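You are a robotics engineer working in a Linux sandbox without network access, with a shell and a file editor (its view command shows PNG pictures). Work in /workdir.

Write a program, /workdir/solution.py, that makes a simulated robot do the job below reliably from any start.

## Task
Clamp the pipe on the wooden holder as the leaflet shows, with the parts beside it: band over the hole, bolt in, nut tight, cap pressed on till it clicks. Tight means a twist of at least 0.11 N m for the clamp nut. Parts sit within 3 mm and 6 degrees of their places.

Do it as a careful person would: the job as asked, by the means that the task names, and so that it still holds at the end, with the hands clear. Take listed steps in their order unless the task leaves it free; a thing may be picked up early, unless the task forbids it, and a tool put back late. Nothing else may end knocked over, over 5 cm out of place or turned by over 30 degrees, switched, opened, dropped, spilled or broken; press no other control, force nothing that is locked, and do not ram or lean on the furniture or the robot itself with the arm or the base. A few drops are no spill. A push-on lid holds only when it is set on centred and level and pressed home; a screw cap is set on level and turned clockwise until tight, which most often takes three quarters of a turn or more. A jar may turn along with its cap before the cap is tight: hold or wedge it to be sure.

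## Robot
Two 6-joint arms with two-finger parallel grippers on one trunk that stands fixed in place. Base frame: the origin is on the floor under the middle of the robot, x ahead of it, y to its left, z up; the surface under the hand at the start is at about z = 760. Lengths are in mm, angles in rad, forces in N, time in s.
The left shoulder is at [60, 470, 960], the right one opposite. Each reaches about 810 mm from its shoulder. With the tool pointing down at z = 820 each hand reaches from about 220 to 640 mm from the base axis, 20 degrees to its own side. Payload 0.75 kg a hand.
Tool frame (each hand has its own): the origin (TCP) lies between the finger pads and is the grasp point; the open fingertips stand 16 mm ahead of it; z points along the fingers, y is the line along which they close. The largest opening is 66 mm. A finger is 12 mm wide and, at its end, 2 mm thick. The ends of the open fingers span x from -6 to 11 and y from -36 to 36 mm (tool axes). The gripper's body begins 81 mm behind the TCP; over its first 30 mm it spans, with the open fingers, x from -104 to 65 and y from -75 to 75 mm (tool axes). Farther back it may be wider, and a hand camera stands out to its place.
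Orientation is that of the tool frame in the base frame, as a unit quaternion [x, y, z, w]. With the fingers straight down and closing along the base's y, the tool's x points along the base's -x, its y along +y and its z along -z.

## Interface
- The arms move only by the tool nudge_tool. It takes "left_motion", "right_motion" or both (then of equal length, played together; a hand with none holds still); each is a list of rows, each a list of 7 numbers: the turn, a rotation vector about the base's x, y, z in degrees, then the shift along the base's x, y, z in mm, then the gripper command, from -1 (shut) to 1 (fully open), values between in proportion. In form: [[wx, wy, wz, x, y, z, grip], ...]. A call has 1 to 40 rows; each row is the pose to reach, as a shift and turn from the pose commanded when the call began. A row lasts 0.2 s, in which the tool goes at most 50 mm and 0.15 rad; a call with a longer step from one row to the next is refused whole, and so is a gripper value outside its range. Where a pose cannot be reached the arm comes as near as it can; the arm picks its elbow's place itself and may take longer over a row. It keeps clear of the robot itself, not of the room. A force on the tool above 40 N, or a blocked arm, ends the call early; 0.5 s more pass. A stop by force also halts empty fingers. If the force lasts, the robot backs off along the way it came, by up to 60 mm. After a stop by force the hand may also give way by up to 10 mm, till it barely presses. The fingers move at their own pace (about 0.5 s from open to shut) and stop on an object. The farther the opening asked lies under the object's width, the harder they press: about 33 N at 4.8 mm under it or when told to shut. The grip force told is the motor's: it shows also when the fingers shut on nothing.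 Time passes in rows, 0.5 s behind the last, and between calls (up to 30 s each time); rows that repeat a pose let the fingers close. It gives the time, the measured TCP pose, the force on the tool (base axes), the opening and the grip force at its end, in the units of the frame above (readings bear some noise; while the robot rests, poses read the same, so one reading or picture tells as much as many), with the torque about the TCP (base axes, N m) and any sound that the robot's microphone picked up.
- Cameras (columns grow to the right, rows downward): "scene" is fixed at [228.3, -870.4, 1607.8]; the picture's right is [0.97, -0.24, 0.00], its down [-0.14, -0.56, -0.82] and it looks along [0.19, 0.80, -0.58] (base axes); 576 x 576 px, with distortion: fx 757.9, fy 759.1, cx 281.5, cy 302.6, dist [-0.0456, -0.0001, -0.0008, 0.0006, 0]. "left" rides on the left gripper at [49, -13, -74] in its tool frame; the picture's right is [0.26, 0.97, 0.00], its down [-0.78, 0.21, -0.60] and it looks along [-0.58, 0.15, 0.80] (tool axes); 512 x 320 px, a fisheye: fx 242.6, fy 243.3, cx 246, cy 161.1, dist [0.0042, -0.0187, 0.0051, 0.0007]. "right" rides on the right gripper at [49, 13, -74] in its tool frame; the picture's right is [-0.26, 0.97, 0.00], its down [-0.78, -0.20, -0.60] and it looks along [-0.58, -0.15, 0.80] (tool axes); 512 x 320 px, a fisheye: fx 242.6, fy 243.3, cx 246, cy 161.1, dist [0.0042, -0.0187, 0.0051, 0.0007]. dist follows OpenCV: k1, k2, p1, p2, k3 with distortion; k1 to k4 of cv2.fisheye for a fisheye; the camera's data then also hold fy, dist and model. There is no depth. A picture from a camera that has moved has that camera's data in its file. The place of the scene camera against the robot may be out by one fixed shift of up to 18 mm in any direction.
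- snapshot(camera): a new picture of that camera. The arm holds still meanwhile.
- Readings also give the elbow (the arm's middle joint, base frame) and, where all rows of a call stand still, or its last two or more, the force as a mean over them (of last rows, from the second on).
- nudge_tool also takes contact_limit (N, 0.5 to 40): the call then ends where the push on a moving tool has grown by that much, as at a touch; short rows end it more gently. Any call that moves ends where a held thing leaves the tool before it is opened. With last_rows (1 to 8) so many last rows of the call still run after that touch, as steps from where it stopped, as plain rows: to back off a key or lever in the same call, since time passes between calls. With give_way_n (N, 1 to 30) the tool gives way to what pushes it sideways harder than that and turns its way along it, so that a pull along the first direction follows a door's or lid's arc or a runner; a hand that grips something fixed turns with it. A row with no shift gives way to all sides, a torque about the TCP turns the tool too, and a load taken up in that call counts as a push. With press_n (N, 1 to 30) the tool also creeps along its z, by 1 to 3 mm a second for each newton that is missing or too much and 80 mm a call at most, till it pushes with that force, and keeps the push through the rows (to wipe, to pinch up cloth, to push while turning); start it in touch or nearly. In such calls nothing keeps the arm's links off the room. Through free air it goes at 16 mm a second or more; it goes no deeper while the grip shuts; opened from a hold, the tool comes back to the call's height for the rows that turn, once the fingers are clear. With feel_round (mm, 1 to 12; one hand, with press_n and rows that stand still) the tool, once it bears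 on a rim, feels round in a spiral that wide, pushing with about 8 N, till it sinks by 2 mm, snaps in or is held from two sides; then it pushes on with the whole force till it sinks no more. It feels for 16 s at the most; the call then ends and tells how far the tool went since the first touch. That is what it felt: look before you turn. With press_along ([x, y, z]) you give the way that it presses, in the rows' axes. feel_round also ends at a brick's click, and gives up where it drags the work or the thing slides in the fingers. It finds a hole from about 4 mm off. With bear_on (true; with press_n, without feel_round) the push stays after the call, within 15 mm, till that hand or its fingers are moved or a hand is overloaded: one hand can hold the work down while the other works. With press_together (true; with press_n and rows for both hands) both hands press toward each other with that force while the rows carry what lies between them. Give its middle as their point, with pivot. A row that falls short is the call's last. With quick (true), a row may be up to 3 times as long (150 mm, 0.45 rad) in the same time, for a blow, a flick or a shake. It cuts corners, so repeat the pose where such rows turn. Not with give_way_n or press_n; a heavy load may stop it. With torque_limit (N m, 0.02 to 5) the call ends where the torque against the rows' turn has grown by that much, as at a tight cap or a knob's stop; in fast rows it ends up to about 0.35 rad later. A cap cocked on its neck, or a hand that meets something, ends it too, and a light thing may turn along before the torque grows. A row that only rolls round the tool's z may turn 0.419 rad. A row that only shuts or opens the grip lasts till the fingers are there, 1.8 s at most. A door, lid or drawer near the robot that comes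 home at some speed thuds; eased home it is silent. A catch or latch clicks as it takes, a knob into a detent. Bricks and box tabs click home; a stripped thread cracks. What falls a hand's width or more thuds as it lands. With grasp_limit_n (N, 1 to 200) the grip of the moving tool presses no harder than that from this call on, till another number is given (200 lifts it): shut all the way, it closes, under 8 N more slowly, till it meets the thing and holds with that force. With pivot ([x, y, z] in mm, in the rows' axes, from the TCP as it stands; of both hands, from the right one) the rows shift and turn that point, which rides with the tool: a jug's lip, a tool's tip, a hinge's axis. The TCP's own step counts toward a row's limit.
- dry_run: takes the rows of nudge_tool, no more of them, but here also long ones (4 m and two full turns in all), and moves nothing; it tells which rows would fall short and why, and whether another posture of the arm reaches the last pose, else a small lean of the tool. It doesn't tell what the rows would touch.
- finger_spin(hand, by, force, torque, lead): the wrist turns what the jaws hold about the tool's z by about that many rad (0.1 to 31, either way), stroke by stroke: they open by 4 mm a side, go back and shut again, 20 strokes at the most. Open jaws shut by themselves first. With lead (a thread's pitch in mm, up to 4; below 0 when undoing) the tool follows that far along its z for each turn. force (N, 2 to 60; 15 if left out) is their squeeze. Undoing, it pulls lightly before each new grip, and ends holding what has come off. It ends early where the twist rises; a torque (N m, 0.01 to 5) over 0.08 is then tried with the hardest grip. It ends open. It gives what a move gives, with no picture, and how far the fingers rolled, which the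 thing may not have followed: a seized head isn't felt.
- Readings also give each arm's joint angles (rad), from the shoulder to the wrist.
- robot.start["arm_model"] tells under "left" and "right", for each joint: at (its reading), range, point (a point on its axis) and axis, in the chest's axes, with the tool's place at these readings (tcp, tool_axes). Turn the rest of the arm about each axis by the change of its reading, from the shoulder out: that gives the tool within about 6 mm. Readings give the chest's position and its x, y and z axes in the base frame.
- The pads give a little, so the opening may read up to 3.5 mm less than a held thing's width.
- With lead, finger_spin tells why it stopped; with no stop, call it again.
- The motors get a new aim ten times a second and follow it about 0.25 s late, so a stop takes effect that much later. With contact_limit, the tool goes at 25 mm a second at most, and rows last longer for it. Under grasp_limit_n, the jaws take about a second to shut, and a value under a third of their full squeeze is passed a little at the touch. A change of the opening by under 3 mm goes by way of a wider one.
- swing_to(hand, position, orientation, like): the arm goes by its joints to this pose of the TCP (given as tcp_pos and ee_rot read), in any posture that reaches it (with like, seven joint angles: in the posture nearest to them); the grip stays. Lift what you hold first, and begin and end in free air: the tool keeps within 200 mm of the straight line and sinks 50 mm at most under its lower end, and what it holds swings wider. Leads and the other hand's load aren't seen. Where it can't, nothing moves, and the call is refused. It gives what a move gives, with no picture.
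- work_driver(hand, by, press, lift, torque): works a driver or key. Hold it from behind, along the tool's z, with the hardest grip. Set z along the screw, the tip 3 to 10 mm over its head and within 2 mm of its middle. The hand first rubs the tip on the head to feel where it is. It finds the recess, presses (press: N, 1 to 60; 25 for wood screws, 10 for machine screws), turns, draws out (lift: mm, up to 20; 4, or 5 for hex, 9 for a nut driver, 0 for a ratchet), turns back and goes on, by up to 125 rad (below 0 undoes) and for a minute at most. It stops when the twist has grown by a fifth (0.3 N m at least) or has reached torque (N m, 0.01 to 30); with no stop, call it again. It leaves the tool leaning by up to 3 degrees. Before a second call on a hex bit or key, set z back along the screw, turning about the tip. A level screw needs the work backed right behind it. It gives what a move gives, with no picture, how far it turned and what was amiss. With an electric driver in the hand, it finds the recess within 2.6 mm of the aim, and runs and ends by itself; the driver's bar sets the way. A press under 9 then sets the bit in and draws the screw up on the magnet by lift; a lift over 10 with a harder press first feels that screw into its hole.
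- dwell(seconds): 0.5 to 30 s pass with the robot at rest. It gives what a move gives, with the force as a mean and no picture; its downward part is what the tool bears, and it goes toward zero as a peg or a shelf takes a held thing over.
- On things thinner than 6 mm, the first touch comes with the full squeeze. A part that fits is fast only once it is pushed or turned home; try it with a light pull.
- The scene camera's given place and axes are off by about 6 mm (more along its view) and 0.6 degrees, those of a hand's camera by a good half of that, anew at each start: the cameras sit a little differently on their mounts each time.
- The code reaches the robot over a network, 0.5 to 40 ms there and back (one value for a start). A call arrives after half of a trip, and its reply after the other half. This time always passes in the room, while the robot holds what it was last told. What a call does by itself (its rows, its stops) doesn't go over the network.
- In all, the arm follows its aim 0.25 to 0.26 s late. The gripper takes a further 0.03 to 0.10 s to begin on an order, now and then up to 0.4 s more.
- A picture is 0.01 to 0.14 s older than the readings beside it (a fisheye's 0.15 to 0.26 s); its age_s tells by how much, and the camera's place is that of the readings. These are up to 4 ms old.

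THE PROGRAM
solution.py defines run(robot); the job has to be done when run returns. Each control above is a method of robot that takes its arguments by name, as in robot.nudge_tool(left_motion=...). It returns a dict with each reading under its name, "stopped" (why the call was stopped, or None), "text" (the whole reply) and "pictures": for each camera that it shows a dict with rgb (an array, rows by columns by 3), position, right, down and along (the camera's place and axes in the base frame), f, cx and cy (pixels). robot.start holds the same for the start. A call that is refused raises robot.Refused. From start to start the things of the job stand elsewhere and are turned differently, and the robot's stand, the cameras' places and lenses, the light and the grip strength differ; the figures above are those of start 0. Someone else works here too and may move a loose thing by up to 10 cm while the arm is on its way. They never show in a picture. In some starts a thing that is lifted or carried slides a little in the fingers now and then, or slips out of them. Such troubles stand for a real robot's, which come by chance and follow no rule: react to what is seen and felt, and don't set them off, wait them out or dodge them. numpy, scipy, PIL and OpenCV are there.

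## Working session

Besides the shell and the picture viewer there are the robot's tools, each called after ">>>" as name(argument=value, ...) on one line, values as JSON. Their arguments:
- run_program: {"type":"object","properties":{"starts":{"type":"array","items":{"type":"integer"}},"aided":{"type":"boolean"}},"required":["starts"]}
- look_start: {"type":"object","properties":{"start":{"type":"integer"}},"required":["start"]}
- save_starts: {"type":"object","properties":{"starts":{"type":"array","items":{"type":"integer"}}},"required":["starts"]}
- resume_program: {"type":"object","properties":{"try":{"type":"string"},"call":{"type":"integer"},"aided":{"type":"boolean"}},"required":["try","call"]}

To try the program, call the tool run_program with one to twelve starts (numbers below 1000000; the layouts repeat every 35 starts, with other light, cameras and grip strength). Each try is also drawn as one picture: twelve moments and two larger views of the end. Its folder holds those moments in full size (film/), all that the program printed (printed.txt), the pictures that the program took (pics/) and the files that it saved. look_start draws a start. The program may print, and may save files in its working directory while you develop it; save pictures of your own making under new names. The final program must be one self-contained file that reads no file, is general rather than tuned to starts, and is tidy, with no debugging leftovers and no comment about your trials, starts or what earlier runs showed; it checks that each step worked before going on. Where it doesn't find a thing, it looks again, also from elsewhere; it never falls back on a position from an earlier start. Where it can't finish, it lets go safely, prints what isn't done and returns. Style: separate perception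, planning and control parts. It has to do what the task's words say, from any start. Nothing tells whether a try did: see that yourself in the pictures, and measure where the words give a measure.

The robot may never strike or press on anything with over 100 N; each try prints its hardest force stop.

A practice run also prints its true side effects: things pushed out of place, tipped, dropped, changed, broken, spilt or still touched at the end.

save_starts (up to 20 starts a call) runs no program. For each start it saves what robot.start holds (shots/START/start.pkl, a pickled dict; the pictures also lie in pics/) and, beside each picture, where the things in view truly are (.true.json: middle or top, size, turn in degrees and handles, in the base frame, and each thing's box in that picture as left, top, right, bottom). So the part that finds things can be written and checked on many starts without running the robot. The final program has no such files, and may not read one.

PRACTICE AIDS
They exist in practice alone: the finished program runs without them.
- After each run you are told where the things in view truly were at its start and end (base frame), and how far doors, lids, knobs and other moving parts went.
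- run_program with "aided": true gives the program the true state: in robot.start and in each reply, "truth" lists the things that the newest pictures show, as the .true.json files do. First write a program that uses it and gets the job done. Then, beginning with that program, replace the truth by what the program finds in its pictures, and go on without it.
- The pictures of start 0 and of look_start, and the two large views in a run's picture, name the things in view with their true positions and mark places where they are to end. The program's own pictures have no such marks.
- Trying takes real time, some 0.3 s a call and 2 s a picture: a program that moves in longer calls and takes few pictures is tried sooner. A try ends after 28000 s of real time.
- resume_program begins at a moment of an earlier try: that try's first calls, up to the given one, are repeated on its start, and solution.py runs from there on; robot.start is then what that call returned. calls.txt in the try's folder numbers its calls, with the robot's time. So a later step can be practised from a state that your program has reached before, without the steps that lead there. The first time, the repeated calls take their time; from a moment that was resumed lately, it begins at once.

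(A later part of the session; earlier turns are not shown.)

```bash
cd /workdir; ls; ls src; wc -l src/*.py
```

```text
__pycache__
build.py
dev.py
holder_true.json
hooks.py
leaflet_true.json
lib0.py
lint.py
mont.py
pics
py
runs
shots
show.py
solution.py
src
start0
tl.sh
tmp
vis0.py
x1.py
x2.py
x3.py
x4.py
x5.py
x6.py
x7.py
x8.py
a_geometry.py
b_fit.py
c_models.py
d_kinematics.py
e_belief.py
f_eyes.py
g_search.py
h_plan.py
i_grasp.py
k_control.py
m_handling.py
m_scout.py
m_spanner.py
n_job.py
   102 src/a_geometry.py
   404 src/b_fit.py
   165 src/c_models.py
    61 src/d_kinematics.py
   114 src/e_belief.py
   206 src/f_eyes.py
   136 src/g_search.py
   155 src/h_plan.py
   203 src/i_grasp.py
   217 src/k_control.py
   126 src/m_handling.py
   155 src/m_scout.py
    97 src/m_spanner.py
   434 src/n_job.py
  2575 total
```

```bash
cd /workdir; cat build.py; cat hooks.py; cat tl.sh; cat src/a_*.py src/b_*.py
```

```text
import glob,sys
src=''.join(open(f).read() for f in sorted(glob.glob('/workdir/src/[a-z]_*.py')))
for f in sys.argv[1:]: src+='\n\n'+open(f).read()
open('/workdir/solution.py','w').write(src)
compile(src,'solution.py','exec')
# ---------------- dev hooks ----------------
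import pickle as _pk, copy as _copy, time as _time, json as _json, traceback as _tb, resource as _res
np.set_printoptions(precision=2,suppress=True,linewidth=200)
import builtins as _bi
_logf=open('log.txt','w');_picf=open('pics.stream','wb');_callf=open('calls.stream','wb')
def print(*a,**k): _bi.print(*a,**k,file=_logf); _logf.flush()
def _dump(f,x): _pk.dump(x,f);f.flush()
_CAP=650
class _Cap(Exception): pass
_D=dict(grip={},truth={},fresh=set(),calls=0,wall={},H=None,t0=_time.time(),lay=None,moved={})
_NAMES=dict(band='steel band clamp',bolt='short carriage bolt',nut='clamp nut',cap='white end cap',socket='tall socket',leaflet='clamp leaflet')
_BACK={v:k for k,v in _NAMES.items()}
def _v(v,f='%.1f'): return '('+' '.join(f%x for x in v)+')'
def _tw(t): d=twist_of(t); return _v(d[:3])+_v(d[3:]/DEG)
def _slim(rep): return {a:b for a,b in rep.items() if a not in('pictures','truth','text')}
class _Robot:
    def __init__(s,r):
        _dump(_callf,('start',{},_slim(r.start),0)); s._r=r; s.start=r.start; s.Refused=r.Refused; s._note(r.start)
        if 'nut' in _D['truth']:
            HT=_json.load(open('/workdir/holder_true.json'))
            for k in HT:
                tt=[t for c in('scene','left','right') for t in _json.load(open(f'/workdir/shots/{k}/pics/000_{c}.true.json'))['things'] if t['name']=='clamp nut']
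                if np.allclose(tt[0]['centre'],_D['truth']['nut']['centre'],atol=1.5): _D['lay']=int(k);_D['H']=np.r_[HT[k][:2],760];print('LAYOUT',k,HT[k][:2])
    def _note(s,rep):
        if rep.get('truth') is not None: _D['fresh']=set()
        for t in rep.get('truth',[]) or []:
            n=_BACK.get(t['name'],t['name']);o=_D['truth'].get(n);B=_D.get('B')
            if o and B and np.linalg.norm(np.subtract(o['centre'],t['centre']))>8 and n not in _D['grip'] and B.parents.get(n)=='holder' and n not in B.mounted: print('  MOVED',n,o['centre'],'->',t['centre'],t['yaw'],t['tilt'],'at #%d'%_D['calls'])
            _D['truth'][n]=t;_D['fresh'].add(n)
            if B and B.parents.get(n) not in SIDES: _D['grip'].pop(n,None)
    def __getattr__(s,k):
        f=getattr(s._r,k)
        def g(**kw):
            if _D['calls']>=_CAP: raise _Cap()
            _D['calls']+=1;t=_time.time()
            rep=f(**kw); t=_time.time()-t; s._note(rep); _dump(_callf,(k,kw,_slim(rep),t))
            w=_D['wall'].setdefault(k,[0,0]);w[0]+=1;w[1]+=t
            head=' '.join(l for l in rep['text'].split('\n') if not l.startswith(('time_s','left_','right_','chest')) and 'joints allow a turn' not in l and 'stops so far' not in l)
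            if k!='snapshot' and (rep['stopped'] or head): print('  #%d %s: %s'%(_D['calls'],k,head[:200].replace('\n',' ')))
            return rep
        return g
_MID=dict(band=(-16,0,0),bolt=(0,0,15),nut=(0,0,4.15),cap=(0,0,13.5),socket=(0,0,32),leaflet=(0,0,94))
def _state(B,n):
    h=B.at(n,'holder');c=apply(h,_MID[n]);x=_v(h[:3,3])
    x+=' r%.1f y%.0f'%(roll_of(h),yaw_of(h)/DEG) if n=='band' else ' t%.0f y%.0f'%(np.arccos(np.clip(h[2,2],-1,1))/DEG,yaw_of(h)/DEG)
    if n in _D['fresh'] and _D['H'] is not None:
        t=_D['truth'][n];x+=' E'+_v(c-(t['centre']-_D['H']))+' T t%d y%d'%(t['tilt'],t['yaw']+90*(n in('band','nut','leaflet')))
    if B.parents[n] in SIDES and n in _D['grip']: x+=' slip'+_v(twist_of(inverse(_D['grip'][n])@B.at(n,B.parents[n]))*[1,1,1,57,57,57],'%.0f')
    return x
def _lean(B): return dict(B.__dict__,cov=None)
_pic0=Eyes.picture
def _picture(self,side,data=None):
    _D['B']=self.belief
    data=data or self.robot.snapshot(camera=side)['pictures'][side]
    p=_pic0(self,side,data); p.no=_D['calls']; p.key=(p.no,side); p.fits={}
    _dump(_picf,dict(kind='pic',key=p.key,no=p.no,side=side,data=dict(data,rgb=cv2.imencode('.png',np.asarray(data['rgb']))[1]),gap=self.arms[side].gap,gaps={s:a.gap for s,a in self.arms.items()},holding={s:a.holding for s,a in self.arms.items()},before=self.belief.__dict__,truth={k:_D['truth'][k] for k in _D['fresh']},H=_D['H'],where=[f.name for f in _tb.extract_stack()[-9:-1]]))
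    return p
Eyes.picture=_picture
_fit0=Eyes.fit
def _fit(self,picture,name,*a,**k):
    f=_fit0(self,picture,name,*a,**k); picture.fits[name]=f; return f
Eyes.fit=_fit
_see0=Eyes.see
def _see(self,picture,name,*a,**k):
    pre=self.belief.at(name,picture.camera); ok=_see0(self,picture,name,*a,**k); f=picture.fits[name]
    d=twist_of(inverse(pre)@self.belief.at(name,picture.camera));B=self.belief
    if name!='holder' or not ok or np.linalg.norm(d[:3])>2.5: print('  #%d %s %s %s %.2f n%d d%.1f/%.0f %s'%(picture.no,picture.side[0],name,'ok' if ok else 'NO',f.support,f.count,np.linalg.norm(d[:3]),np.linalg.norm(d[3:])/DEG,'' if name=='holder' else _state(B,name)))
    _dump(_picf,dict(kind='see',key=picture.key,name=name,fit=f.__dict__,after=_lean(B))); return ok
Eyes.see=_see
_hang0=Belief.hang
def _hang(self,name,parent):
    _hang0(self,name,parent)
    if parent in SIDES: _D['grip'][name]=self.at(name,parent)
Belief.hang=_hang
def _wrap(cls,k,show,before=None):
    f=getattr(cls,k)
    def g(self,*a,**kw):
        if before: print('%s #%d t%.0f'%(before(self,*a,**kw),_D['calls'],_time.time()-_D['t0']))
        n=_D['calls'];r=f(self,*a,**kw);t=show and show(self,r,_D['calls']-n,*a,**kw)
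        if t: print('  #%d %s %s'%(_D['calls'],k,t))
        return r
    setattr(cls,k,g)
def _F(s): return ' F'+_v(s.reply[s.side+'_contact_force'],'%.0f')
def _err(s,goal):
    m=s.miss(np.reshape(goal,(-1,4,4))[-1])
    return _v(-m[:3])+_v(-m[3:]/DEG)+_F(s)
def _tip(s): return _v(apply(s.belief.at(s.side,'holder'),(0,0,TIP_Z)))
_wrap(Arm,'settle',lambda s,r,n,goal,*a,**k:'%s %s n%d q2 %.2f %s'%(s.side[0],r,n,s.q[2],_err(s,goal)) if n>0 else '')
_wrap(Arm,'step',lambda s,r,n,goal,*a,**k:'%s %s tip%s'%(s.side[0],_err(s,goal),_tip(s)) if k.get('rest') or len(a)>3 else '')
_wrap(Arm,'line',lambda s,r,n,goal,*a,**k:'%s %s tip%s'%(s.side[0],_err(s,goal),_tip(s)) if k.get('touching') or (s.holding and (a[:1] or [20])[0]<=6) else '')
_wrap(Arm,'set_gap',lambda s,r,n,gap,*a,**k:'%s %.1f f %.1f'%(s.side[0],r,s.reply[s.side+'_finger_force']) if gap==0 or abs(r-gap)>2 else '')
_wrap(Arm,'roll',lambda s,r,n,a,**k:'%.0f %s q5 %.3f lag %.0f M %.2f gap %.1f tip%s'%(a/DEG,r,s.q[5],1000*s.lead[5],s.twist,s.gap,_tip(s))+_F(s))
_wrap(Arm,'push',lambda s,r,n,f,*a,**k:'%s%s tip%s lead%s'%(_v(f,'%.0f'),_F(s),_tip(s),_v(s.lead*1000,'%.0f')))
_wrap(Survey,'find',lambda s,r,n,name,*a,**k:'%s %.2f %s n%d'%(name,r[0],None if r[1] is None else (_v((s.belief.at(None,'holder')@r[1])[:3,3],'%.0f'),'T',name in _D['truth'] and _D['H'] is not None and _v(_D['truth'][name]['centre']-_D['H'],'%.0f')),len(s.pictures)))
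_wrap(Chooser,'plan',lambda s,r,n,name,*a,**k:'%s %s'%(name,r and (r[0],GRASPS[name].index(r[1]),r[3] is not None and _v((s.belief.at(None,'holder')@r[3])[:3,3],'%.0f'))))
_wrap(Scout,'review',lambda s,r,n,*a,**k:str(r))
for _c,_ks in ((Job,'fit_band fit_bolt fit_nut fit_cap free_hands take_stock slip_on shove_band hook_band carry_band seat_bolt start_nut press_cap reach_for_nut wriggle'),(Scout,'look_round search inspect'),(Hands,'pick put_down lay_aside'),(Spanner,'tighten wrench'),(Fitting,'leave back_out')):
    for _k in _ks.split():
        _wrap(_c,_k,None,lambda s,*a,_k=_k,**k:_k.upper()+' '+' '.join(x for x in a if isinstance(x,str)))
_run0=run
def run(robot):
    try: _run0(_Robot(robot))
    except _Cap: print('CAPPED')
    except Exception: print(_tb.format_exc());raise
    finally:
        print('END calls',_D['calls'],'wall %.0f cpu %.0f mem %.0f'%(_time.time()-_D['t0'],_time.process_time(),_res.getrusage(0).ru_maxrss/1024),{k:(v[0],round(v[1])) for k,v in _D['wall'].items()})
#!/bin/bash
# tl.sh run first last : log between call numbers, without plain successful looks
awk -v a=$2 -v b=$3 '{ if (match($0,/#[0-9]+/)) n=substr($0,RSTART+1,RLENGTH-1)+0; if (n>=a && n<=b) print }' /workdir/runs/$1/log.txt | cut -c1-${W:-150}
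"""Clamp the pipe on the wooden holder: band over the hole, bolt in, nut tight, cap on.

The program has five parts: geometry, perception, planning, control and the job itself.
Lengths are in mm and angles in rad unless a name says degrees; poses are 4 x 4 matrices.
"""
import itertools

import cv2
import numpy as np
from scipy.spatial import ConvexHull
from scipy.spatial.transform import Rotation

# ======================================================================================
# Geometry
# ======================================================================================

X, Y, Z = np.eye(3)
DEG = np.pi / 180


def unit(v):
    v = np.asarray(v, float)
    return v / (np.linalg.norm(v, axis=-1, keepdims=True) + 1e-12)


def turn(rotvec):
    return cv2.Rodrigues(np.asarray(rotvec, float))[0]


def rotvec_of(rot):
    return Rotation.from_matrix(rot).as_rotvec()


def pose(pos=(0, 0, 0), rot=None):
    t = np.eye(4)
    t[:3, 3] = pos
    if rot is not None:
        t[:3, :3] = rot
    return t


def spin(axis, angle):
    return pose(rot=turn(np.asarray(axis, float) * angle))


def inverse(t):
    return pose(-t[:3, :3].T @ t[:3, 3], t[:3, :3].T)


def apply(t, points):
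    return np.asarray(points, float) @ t[:3, :3].T + t[:3, 3]


def twist_pose(d):
    """The pose of a small motion given as (shift, rotation vector)."""
    return pose(d[:3], turn(d[3:]))


def twist_of(t):
    return np.r_[t[:3, 3], rotvec_of(t[:3, :3])]


def skew(v):
    return np.array([[0, -v[2], v[1]], [v[2], 0, -v[0]], [-v[1], v[0], 0]])


def adjoint(t):
    """Carries a small motion from the frame t into the frame that t is given in."""
    rot = t[:3, :3]
    return np.block([[rot, skew(t[:3, 3]) @ rot], [np.zeros((3, 3)), rot]])


def spread(shift, degrees):
    """Covariance of a pose from its standard deviations in mm and degrees."""
    return np.diag(np.r_[np.ones(3) * shift, np.ones(3) * DEG * degrees] ** 2)


def carried(t, cov):
    a = adjoint(t)
    return a @ cov @ a.T


def wrap(angle, period=2 * np.pi):
    return (angle + period / 2) % period - period / 2


def yaw_of(t):
    return np.arctan2(t[1, 0] - t[0, 1], t[0, 0] + t[1, 1])


def frame_along(axis):
    """A rotation whose z is the given axis."""
    z = unit(axis)
    x = unit(np.cross(Y if abs(z[1]) < 0.9 else -Z, z))
    return np.array([x, np.cross(z, x), z]).T


def slerp(a, b, s):
    """The pose at the share s of the straight way from a to b."""
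    rot = turn(s * rotvec_of(b[:3, :3] @ a[:3, :3].T)) @ a[:3, :3]
    return pose(a[:3, 3] + s * (b[:3, 3] - a[:3, 3]), rot)


# ======================================================================================
# Perception: solids, pictures, and the fit of a solid's edges to a picture
# ======================================================================================

PLAIN, PALE, DARK = 0, 1, 2   # an edge's inner side: anything, greyer than wood, darker


def along_line(a, b, step):
    n = max(1, int(round(np.linalg.norm(b - a) / step)))
    return a + np.outer((np.arange(n) + 0.5) / n, b - a), np.tile(unit(b - a), (n, 1))


class Hull:
    """A convex solid round some points, which only hides other things."""

    weight = 0

    def __init__(self, points):
        planes = np.unique(ConvexHull(points).equations.round(4), axis=0)
        self.normals, self.offsets = planes[:, :3], -planes[:, 3]

    def hides(self, points, eye, margin):
        start = points @ self.normals.T - self.offsets - margin
        rate = (eye - points) @ self.normals.T
        at = -start / np.where(np.abs(rate) < 1e-9, 1e-9, rate)
        enter = np.where(rate < 0, at, 0).max(1)
        leave = np.where(rate >= 0, at, 1).min(1)
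        return np.maximum(enter, 0) < np.minimum(leave, 1)


class Prism(Hull):
    """A convex outline in x, y drawn out from z0 to z1, and set at a pose."""

    def __init__(self, outline, z0, z1, at=None, kind=PLAIN, step=4.0, weight=1.0, skip=()):
        self.at = np.eye(4) if at is None else at
        self.kind, self.weight = kind, weight
        outline = np.asarray(outline, float)
        n = len(outline)
        low, high = (apply(self.at, np.c_[outline, np.full(n, z)]) for z in (z0, z1))
        up = self.at[:3, 2]
        sides = unit(np.cross(np.roll(low, -1, 0) - low, up))
        self.normals = np.vstack([sides, -up, up])
        self.offsets = np.einsum('ij,ij->i', self.normals, np.vstack([low, low[0], high[0]]))
        self.lines = []
        for i in range(n):
            j = (i + 1) % n
            for a, b, faces in ((low[i], low[j], (i, n)), (high[i], high[j], (i, n + 1)),
                                (low[j], high[j], (i, j))):
                if not set(faces) & set(skip):
                    self.lines.append((along_line(a, b, step), faces))

    def edges(self, eye):
        facing = self.normals @ eye > self.offsets
        for (points, tangents), (f, g) in self.lines:
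            if facing[f] or facing[g]:
                outward = np.tile(unit(self.normals[f] + self.normals[g]), (len(points), 1))
                outline = facing[f] != facing[g]
                yield points, tangents, outward, self.kind if outline else PLAIN, \
                    self.weight * (1.0 if outline else 0.6)


def box(x, y, z, **style):
    return Prism([(x[0], y[0]), (x[1], y[0]), (x[1], y[1]), (x[0], y[1])], *z, **style)


class Cylinder:
    """A round solid along the z of a pose; rims tells which of its two ends show as edges."""

    def __init__(self, radius, z0, z1, at=None, kind=PLAIN, step=4.0, weight=1.0,
                 rims=(True, True), sides=True):
        self.at = np.eye(4) if at is None else at
        self.radius, self.ends, self.rims, self.sides = radius, (z0, z1), rims, sides
        self.kind, self.step, self.weight = kind, step, weight

    def edges(self, eye):
        rot, r = self.at[:3, :3], self.radius
        e = apply(inverse(self.at), eye)
        towards, far = np.arctan2(e[1], e[0]), np.hypot(e[0], e[1])
        half = np.arccos(min(1.0, r / far))
        if self.sides and far > r:
            for a in (towards - half, towards + half):
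                out = np.array([np.cos(a), np.sin(a), 0])
                points, tangents = along_line(r * out + self.ends[0] * Z,
                                              r * out + self.ends[1] * Z, self.step)
                yield apply(self.at, points), tangents @ rot.T, \
                    np.tile(rot @ out, (len(points), 1)), self.kind, self.weight
        a = np.linspace(0, 2 * np.pi, max(12, int(2 * np.pi * r / self.step)), endpoint=False)
        out = np.c_[np.cos(a), np.sin(a), 0 * a]
        near = np.abs(wrap(a - towards)) < half
        for z, sign, shown in zip(self.ends, (-1, 1), self.rims):
            facing = sign * (e[2] - z) > 0
            groups = ((~near, True), (near, False)) if facing else ((near, True),)
< truncated 30 characters >e in groups if shown else ():
                o = out[chosen]
                yield apply(self.at, r * o + z * Z), np.cross(Z, o) @ rot.T, \
                    unit(o + sign * Z) @ rot.T, self.kind if outline else PLAIN, \
                    self.weight * (1.0 if outline else 0.6)

    def hides(self, points, eye, margin):
        back = inverse(self.at)
        p = apply(back, points)
        d = apply(back, eye) - p
        a = (d[:, :2] ** 2).sum(1) + 1e-9
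        b = (p[:, :2] * d[:, :2]).sum(1)
        root = b * b - a * ((p[:, :2] ** 2).sum(1) - (self.radius + margin) ** 2)
        s = np.sqrt(np.maximum(root, 0))
        dz = np.where(np.abs(d[:, 2]) < 1e-9, 1e-9, d[:, 2])
        t0, t1 = (self.ends[0] - margin - p[:, 2]) / dz, (self.ends[1] + margin - p[:, 2]) / dz
        enter = np.maximum.reduce([(-b - s) / a, np.minimum(t0, t1), 0 * a])
        leave = np.minimum.reduce([(-b + s) / a, np.maximum(t0, t1), 1 + 0 * a])
        return (root > 0) & (enter < leave)


class Stroke:
    """Edges that hide nothing: lines through corners, with the inner side on their left."""

    def __init__(self, corners, normal, kind=PLAIN, step=2.0, weight=1.0):
        corners, self.normal = np.asarray(corners, float), np.asarray(normal, float)
        parts = [along_line(a, b, step) for a, b in zip(corners, corners[1:])]
        self.points, self.tangents = (np.vstack(p) for p in zip(*parts))
        self.kind, self.weight = kind, weight

    def edges(self, eye):
        yield self.points, self.tangents, np.cross(self.tangents, self.normal), \
            self.kind, self.weight

    def hides(self, points, eye, margin):
        return np.zeros(len(points), bool)


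class Edges:
    """The edge points of some solids that an eye sees; others are (pose, solids) in the way."""

    def __init__(self, solids, eye, others=()):
        found = [e for s in solids if s.weight for e in s.edges(eye) if len(e[0])]
        self.points, self.tangents, self.outward = (
            np.vstack([e[i] for e in found]) for i in range(3))
        self.kinds, self.weights = (
            np.concatenate([np.full(len(e[0]), e[i]) for e in found]) for i in (3, 4))
        hidden = np.zeros(len(self.points), bool)
        for solid in solids:
            hidden |= solid.hides(self.points, eye, -0.25)
        for at, things in others:
            back = inverse(at)
            points, other_eye = apply(back, self.points), apply(back, eye)
            for solid in things:
                hidden |= solid.hides(points, other_eye, -0.8)
        self.keep(~hidden)

    def keep(self, chosen):
        for name in ('points', 'tangents', 'outward', 'kinds', 'weights'):
            setattr(self, name, getattr(self, name)[chosen])


class Picture:
    """A camera's picture with its lens, its colour features and the pixels that can be used."""

    DIRECTIONS = 16

    def __init__(self, data):
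        self.rgb = np.asarray(data['rgb'])
        self.focal = np.array([data['f'], data.get('fy', data['f'])])
        self.centre = np.array([data['cx'], data['cy']])
        self.dist = np.asarray(data.get('dist', np.zeros(5)), float)
        self.fisheye = data.get('model') == 'fisheye'
        axes = np.array([data['right'], data['down'], data['along']], float).T
        self.told = pose(data['position'], Rotation.from_matrix(axes).as_matrix())
        smooth = cv2.GaussianBlur(self.rgb.astype(np.float32), (0, 0), 0.6)
        r, g, b = cv2.split(smooth)
        self.light = np.sqrt((r + g + b) / 765 + 0.01)
        self.grey = (b - (r + g) / 2) / (b + (r + g) / 2 + 30)
        self.features = cv2.merge([self.light, 1.3 * self.grey, (r - g) / (r + g + 30)])
        rows, cols = np.indices(r.shape)
        self.usable = np.ones(r.shape, np.uint8)
        if self.fisheye:
            self.usable[np.hypot(cols - self.centre[0], rows - self.centre[1]) > 256] = 0
        self.usable[[0, 1, -2, -1]] = 0
        self.usable[:, [0, 1, -2, -1]] = 0
        self._maps = {}

    def project(self, p):
        k = self.dist
        if self.fisheye:
            r = np.hypot(p[..., 0], p[..., 1]) + 1e-9
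            t = np.arctan2(r, p[..., 2])
            s = t * t
            scale = t * (1 + s * (k[0] + s * (k[1] + s * (k[2] + s * k[3])))) / r
        else:
            depth = np.maximum(p[..., 2], 1e-3)
            s = np.minimum((p[..., 0] ** 2 + p[..., 1] ** 2) / depth ** 2, 1.0)
            scale = (1 + s * (k[0] + s * k[1])) / depth
        return self.centre + self.focal * p[..., :2] * scale[..., None]

    def rays(self, pixels):
        m = (np.asarray(pixels, float) - self.centre) / self.focal
        d = np.linalg.norm(m, axis=-1, keepdims=True) + 1e-12
        t, k = d, self.dist
        for _ in range(6):
            s = t * t
            t = d / (1 + s * (k[0] + s * (k[1] + self.fisheye * s * (k[2] + s * k[3]))))
        angle = t if self.fisheye else np.arctan(t)
        return np.concatenate([np.sin(angle) * m / d, np.cos(angle)], -1)

    def index(self, pixels):
        h, w = self.usable.shape
        return np.clip(pixels[..., 1] + 0.5, 0, h - 1).astype(np.int32), \
            np.clip(pixels[..., 0] + 0.5, 0, w - 1).astype(np.int32)

    def shows(self, pixels):
        return self.usable[self.index(pixels)] > 0

    def sample(self, image, pixels):
        grid = np.atleast_3d(pixels.astype(np.float32).T).T if pixels.ndim < 3 else \
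            pixels.astype(np.float32)
        found = cv2.remap(image, grid.reshape(-1, pixels.shape[-2], 2), None, cv2.INTER_LINEAR,
                          borderMode=cv2.BORDER_REPLICATE)
        return found.reshape(pixels.shape[:-1] + image.shape[2:])

    def forget_maps(self):
        self._maps.clear()

    def edge_maps(self, kind, reach):
        """How much each pixel looks like an edge of this kind, for each outward direction."""
        if (kind, reach) in self._maps:
            return self._maps[kind, reach]
        maps = np.empty((self.DIRECTIONS,) + self.usable.shape, np.uint8)
        if reach:
            square = np.ones((2 * reach + 1,) * 2, np.uint8)
            for i, m in enumerate(self.edge_maps(kind, 0)):
                maps[i] = cv2.blur(cv2.dilate(m, square), (reach // 2 * 2 + 3,) * 2)
        else:
            gx, gy = ([cv2.Sobel(f, -1, *d, scale=0.25) for f in cv2.split(self.features)]
                      for d in ((1, 0), (0, 1)))
            xx, xy, yy = (sum(p * q for p, q in zip(u, v)) for u, v in ((gx, gx), (gx, gy), (gy, gy)))
            half = self.DIRECTIONS // 2
            ways = [(float(np.cos(a)), float(np.sin(a))) for a in np.arange(half) * np.pi / half]
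            sizes = [cv2.sqrt(np.abs(c * c * xx + 2 * c * s * xy + s * s * yy)) for c, s in ways]
            for i, (c, s) in enumerate(ways):
                light, grey = c * gx[0] + s * gy[0], c * gx[1] + s * gy[1]
                across = 0.9 * sizes[(i + half // 2) % half]
                for j, sign in ((i, 1), (i + half, -1)):
                    g = np.maximum(contrast(sizes[i], sign * light, sign * grey, kind) - across, 0)
                    maps[j] = cv2.divide(g, g + 0.06, scale=255, dtype=cv2.CV_8U) * self.usable
        self._maps[kind, reach] = maps
        return maps


def contrast(size, lighter, greyer, kind):
    """How well a change of the features from inside to outside suits an edge's kind."""
    if kind == PALE:
        return np.maximum(0.6 * size - 0.9 * greyer, 0)
    if kind == DARK:
        return size * (lighter > 0)
    return size


class Fit:
    """Where a thing stands in a camera's frame, and how well the picture bears that out."""

    def __init__(self, at, info, pull, support, count):
        self.at, self.info, self.pull = at, info, pull
        self.support, self.count = support, count
        self.merit = (support - 0.2) * count ** 0.5


def linearise(picture, edges, at):
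    """Pixels, outward pixel normals, and how the pixels move with the thing's own motion."""
    rot = at[:3, :3]
    p = apply(at, edges.points)
    pixels = picture.project(p)
    by_shift = np.stack([(picture.project(p + 0.05 * axis) - pixels) / 0.05 for axis in rot.T], -1)
    by_turn = np.cross(edges.points[:, None], by_shift)
    tangent = np.einsum('nij,nj->ni', by_shift, edges.tangents)
    normals = unit(tangent[:, ::-1] * (1, -1))
    outward = np.einsum('nij,nj,ni->n', by_shift, edges.outward, normals)
    return pixels, normals * np.where(outward < 0, -1, 1)[:, None], \
        np.concatenate([by_shift, by_turn], -1)


def edge_scores(picture, edges, pixels, normals, reach):
    """The mean edge response for each of many placings of the same edge points."""
    bins = np.round(np.arctan2(normals[..., 1], normals[..., 0]) / (2 * np.pi)
                    * picture.DIRECTIONS).astype(int) % picture.DIRECTIONS
    rows, cols = picture.index(pixels)
    flat = rows * picture.usable.shape[1] + cols
    response = np.zeros(flat.shape, np.float32)
    for kind in np.unique(edges.kinds):
        i = edges.kinds == kind
        response[:, i] = picture.edge_maps(kind, reach).take(
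            flat[:, i] + bins[i] * picture.usable.size)
    response[picture.usable.take(flat) == 0] = 50 + 6 * reach
    return response @ edges.weights / edges.weights.sum() / 255


def search(picture, solids, at, cov, others=(), tries=2500, keep=3):
    """The few (score, pose) within the given uncertainty that best suit the picture's edges."""
    edges = Edges(solids, inverse(at)[:3, 3], others)
    if len(edges.points) < 4:
        return [(0.0, at)]
    rng = np.random.default_rng(0)
    edges.keep(rng.permutation(len(edges.points))[:160])
    pixels, normals, motion = linearise(picture, edges, at)
    root = np.linalg.cholesky(cov + 1e-12 * np.eye(6))
    motion = (motion @ root).reshape(-1, 6)
    size = np.sqrt((motion ** 2).sum() / len(pixels))
    guesses = 1.2 * rng.standard_normal((tries, 6))
    guesses[0] = 0
    _, gains, axes = np.linalg.svd(motion / np.sqrt(len(pixels)), full_matrices=False)
    for reach in [r for r in (6, 3) if r < size / 2] + [1, 1]:
        moved = np.float32(pixels + (guesses @ motion.T).reshape(len(guesses), -1, 2))
        scores = edge_scores(picture, edges, moved, normals, reach) - 0.004 * (guesses ** 2).sum(1)
        order = np.argsort(-scores)[:40]
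        best = guesses[order]
        width = np.minimum(0.5, 0.6 * reach / gains)
        guesses = np.vstack([best, np.repeat(best, 30, 0)
                             + (rng.standard_normal((1200, 6)) * width) @ axes])
    chosen = []
    for score, guess in zip(scores[order], best):
        if all(np.linalg.norm(gains * (axes @ (guess - c))) > 2.5 for _, c in chosen):
            chosen.append((score, guess))
    return [(score, at @ twist_pose(root @ c)) for score, c in chosen[:keep]]


def edge_candidates(picture, edges, pixels, normals, reach):
    """Offsets along each normal at which the picture has an edge, and their strengths."""
    steps = np.arange(-reach - 1, reach + 1.01, 0.5)
    line = pixels[:, None] + steps[:, None] * normals[:, None]
    side = (normals[:, ::-1] * (1, -1))[:, None]
    profile = sum(picture.sample(picture.features, line + s * side) for s in (-1, 0, 1)) / 3
    change = profile[:, 3:] - profile[:, :-3]
    strength = np.zeros(change.shape[:2])
    for kind in np.unique(edges.kinds):
        c = change[edges.kinds == kind]
        strength[edges.kinds == kind] = contrast(np.linalg.norm(c, axis=-1), c[..., 0], c[..., 1], kind)
    before, here, after = strength[:, :-2], strength[:, 1:-1], strength[:, 2:]
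    peak = (here >= before) & (here > after) & (here > 0.012)
    offsets = steps[2:-3] + 0.25 + 0.25 * (after - before) / np.maximum(
        2 * here - before - after, 1e-6) * peak
    return offsets, peak * here / (here + 0.05)


def refine(picture, solids, at, prior, cov, others=()):
    """Robust least squares of the edge offsets, starting from at and held by the prior."""
    weight_of_prior = np.linalg.inv(cov + 1e-12 * np.eye(6))
    fit = Fit(prior, np.zeros((6, 6)), np.zeros(6), 0.0, 0)
    for widths in ((2.5, 2.0, 1.5), (1.2, 1.0, 0.8), (0.7, 0.7, 0.7)):
        edges = Edges(solids, inverse(at)[:3, 3], others)
        edges.keep(picture.shows(picture.project(apply(at, edges.points))))
        if len(edges.points) < 6:
            return fit
        pixels, normals, motion = linearise(picture, edges, at)
        rate = np.einsum('ni,nij->nj', normals, motion)
        offsets, strength = edge_candidates(picture, edges, pixels, normals, 5)
        away = twist_of(inverse(prior) @ at)
        step, each = np.zeros(6), np.arange(len(pixels))
        for width in widths:
            miss = offsets - (rate @ step)[:, None]
            belief = strength / (1 + (miss / (1.6 * width)) ** 2) ** 2
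            best = belief.argmax(1)
            weights = belief[each, best] * edges.weights / 0.8
            info = rate.T @ (rate * weights[:, None])
            pull = rate.T @ (weights * offsets[each, best])
            step = np.linalg.solve(info + weight_of_prior, pull - weight_of_prior @ away)
        at = at @ twist_pose(step)
        support = belief[each, best] @ edges.weights / edges.weights.sum()
        fit = Fit(at, info, pull - info @ step, support, len(pixels))
    return fit


def locate(picture, solids, prior, cov, others=(), **how):
    """The best fit of the solids near a prior pose; cov is in the thing's own frame."""
    weight_of_prior = np.linalg.inv(cov + 1e-12 * np.eye(6))

    def merit(fit):
        away = twist_of(inverse(prior) @ fit.at)
        return fit.merit - 0.03 * away @ weight_of_prior @ away

    return max((refine(picture, solids, at, prior, cov, others)
                for _, at in search(picture, solids, prior, cov, others, **how)), key=merit)


def scan(picture, solids, at, shifts, others=()):
    """How well the solids suit a picture at a pose moved by each of some shifts."""
    edges = Edges(solids, inverse(at)[:3, 3], others)
    if len(edges.points) < 4:
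        return np.zeros(len(shifts))
    pixels = np.float32(picture.project(apply(at, edges.points) + shifts[:, None]))
    scores = edge_scores(picture, edges, pixels, linearise(picture, edges, at)[1], 1)
    return (scores - 0.35) * edges.weights.sum() ** 0.5


def seen_from(at, others):
    """The (pose, solids) of other things, carried into the frame of a thing at this pose."""
    return [(inverse(at) @ place, solids) for place, solids in others]


def best_fits(picture, solids, guesses, cov, others=(), keep=2):
    """Fits from the most promising of many guessed poses, best first; others as the camera has them."""
    found = sorted((search(picture, solids, at, cov, seen_from(at, others), 1500, 1)[0] for at in guesses),
                   key=lambda f: -f[0])
    fits = [locate(picture, solids, at, cov / 16 + spread(0.5, 0.5), seen_from(at, others), tries=500, keep=1)
            for _, at in found[:keep]]
    return sorted(fits, key=lambda fit: -fit.merit)
```

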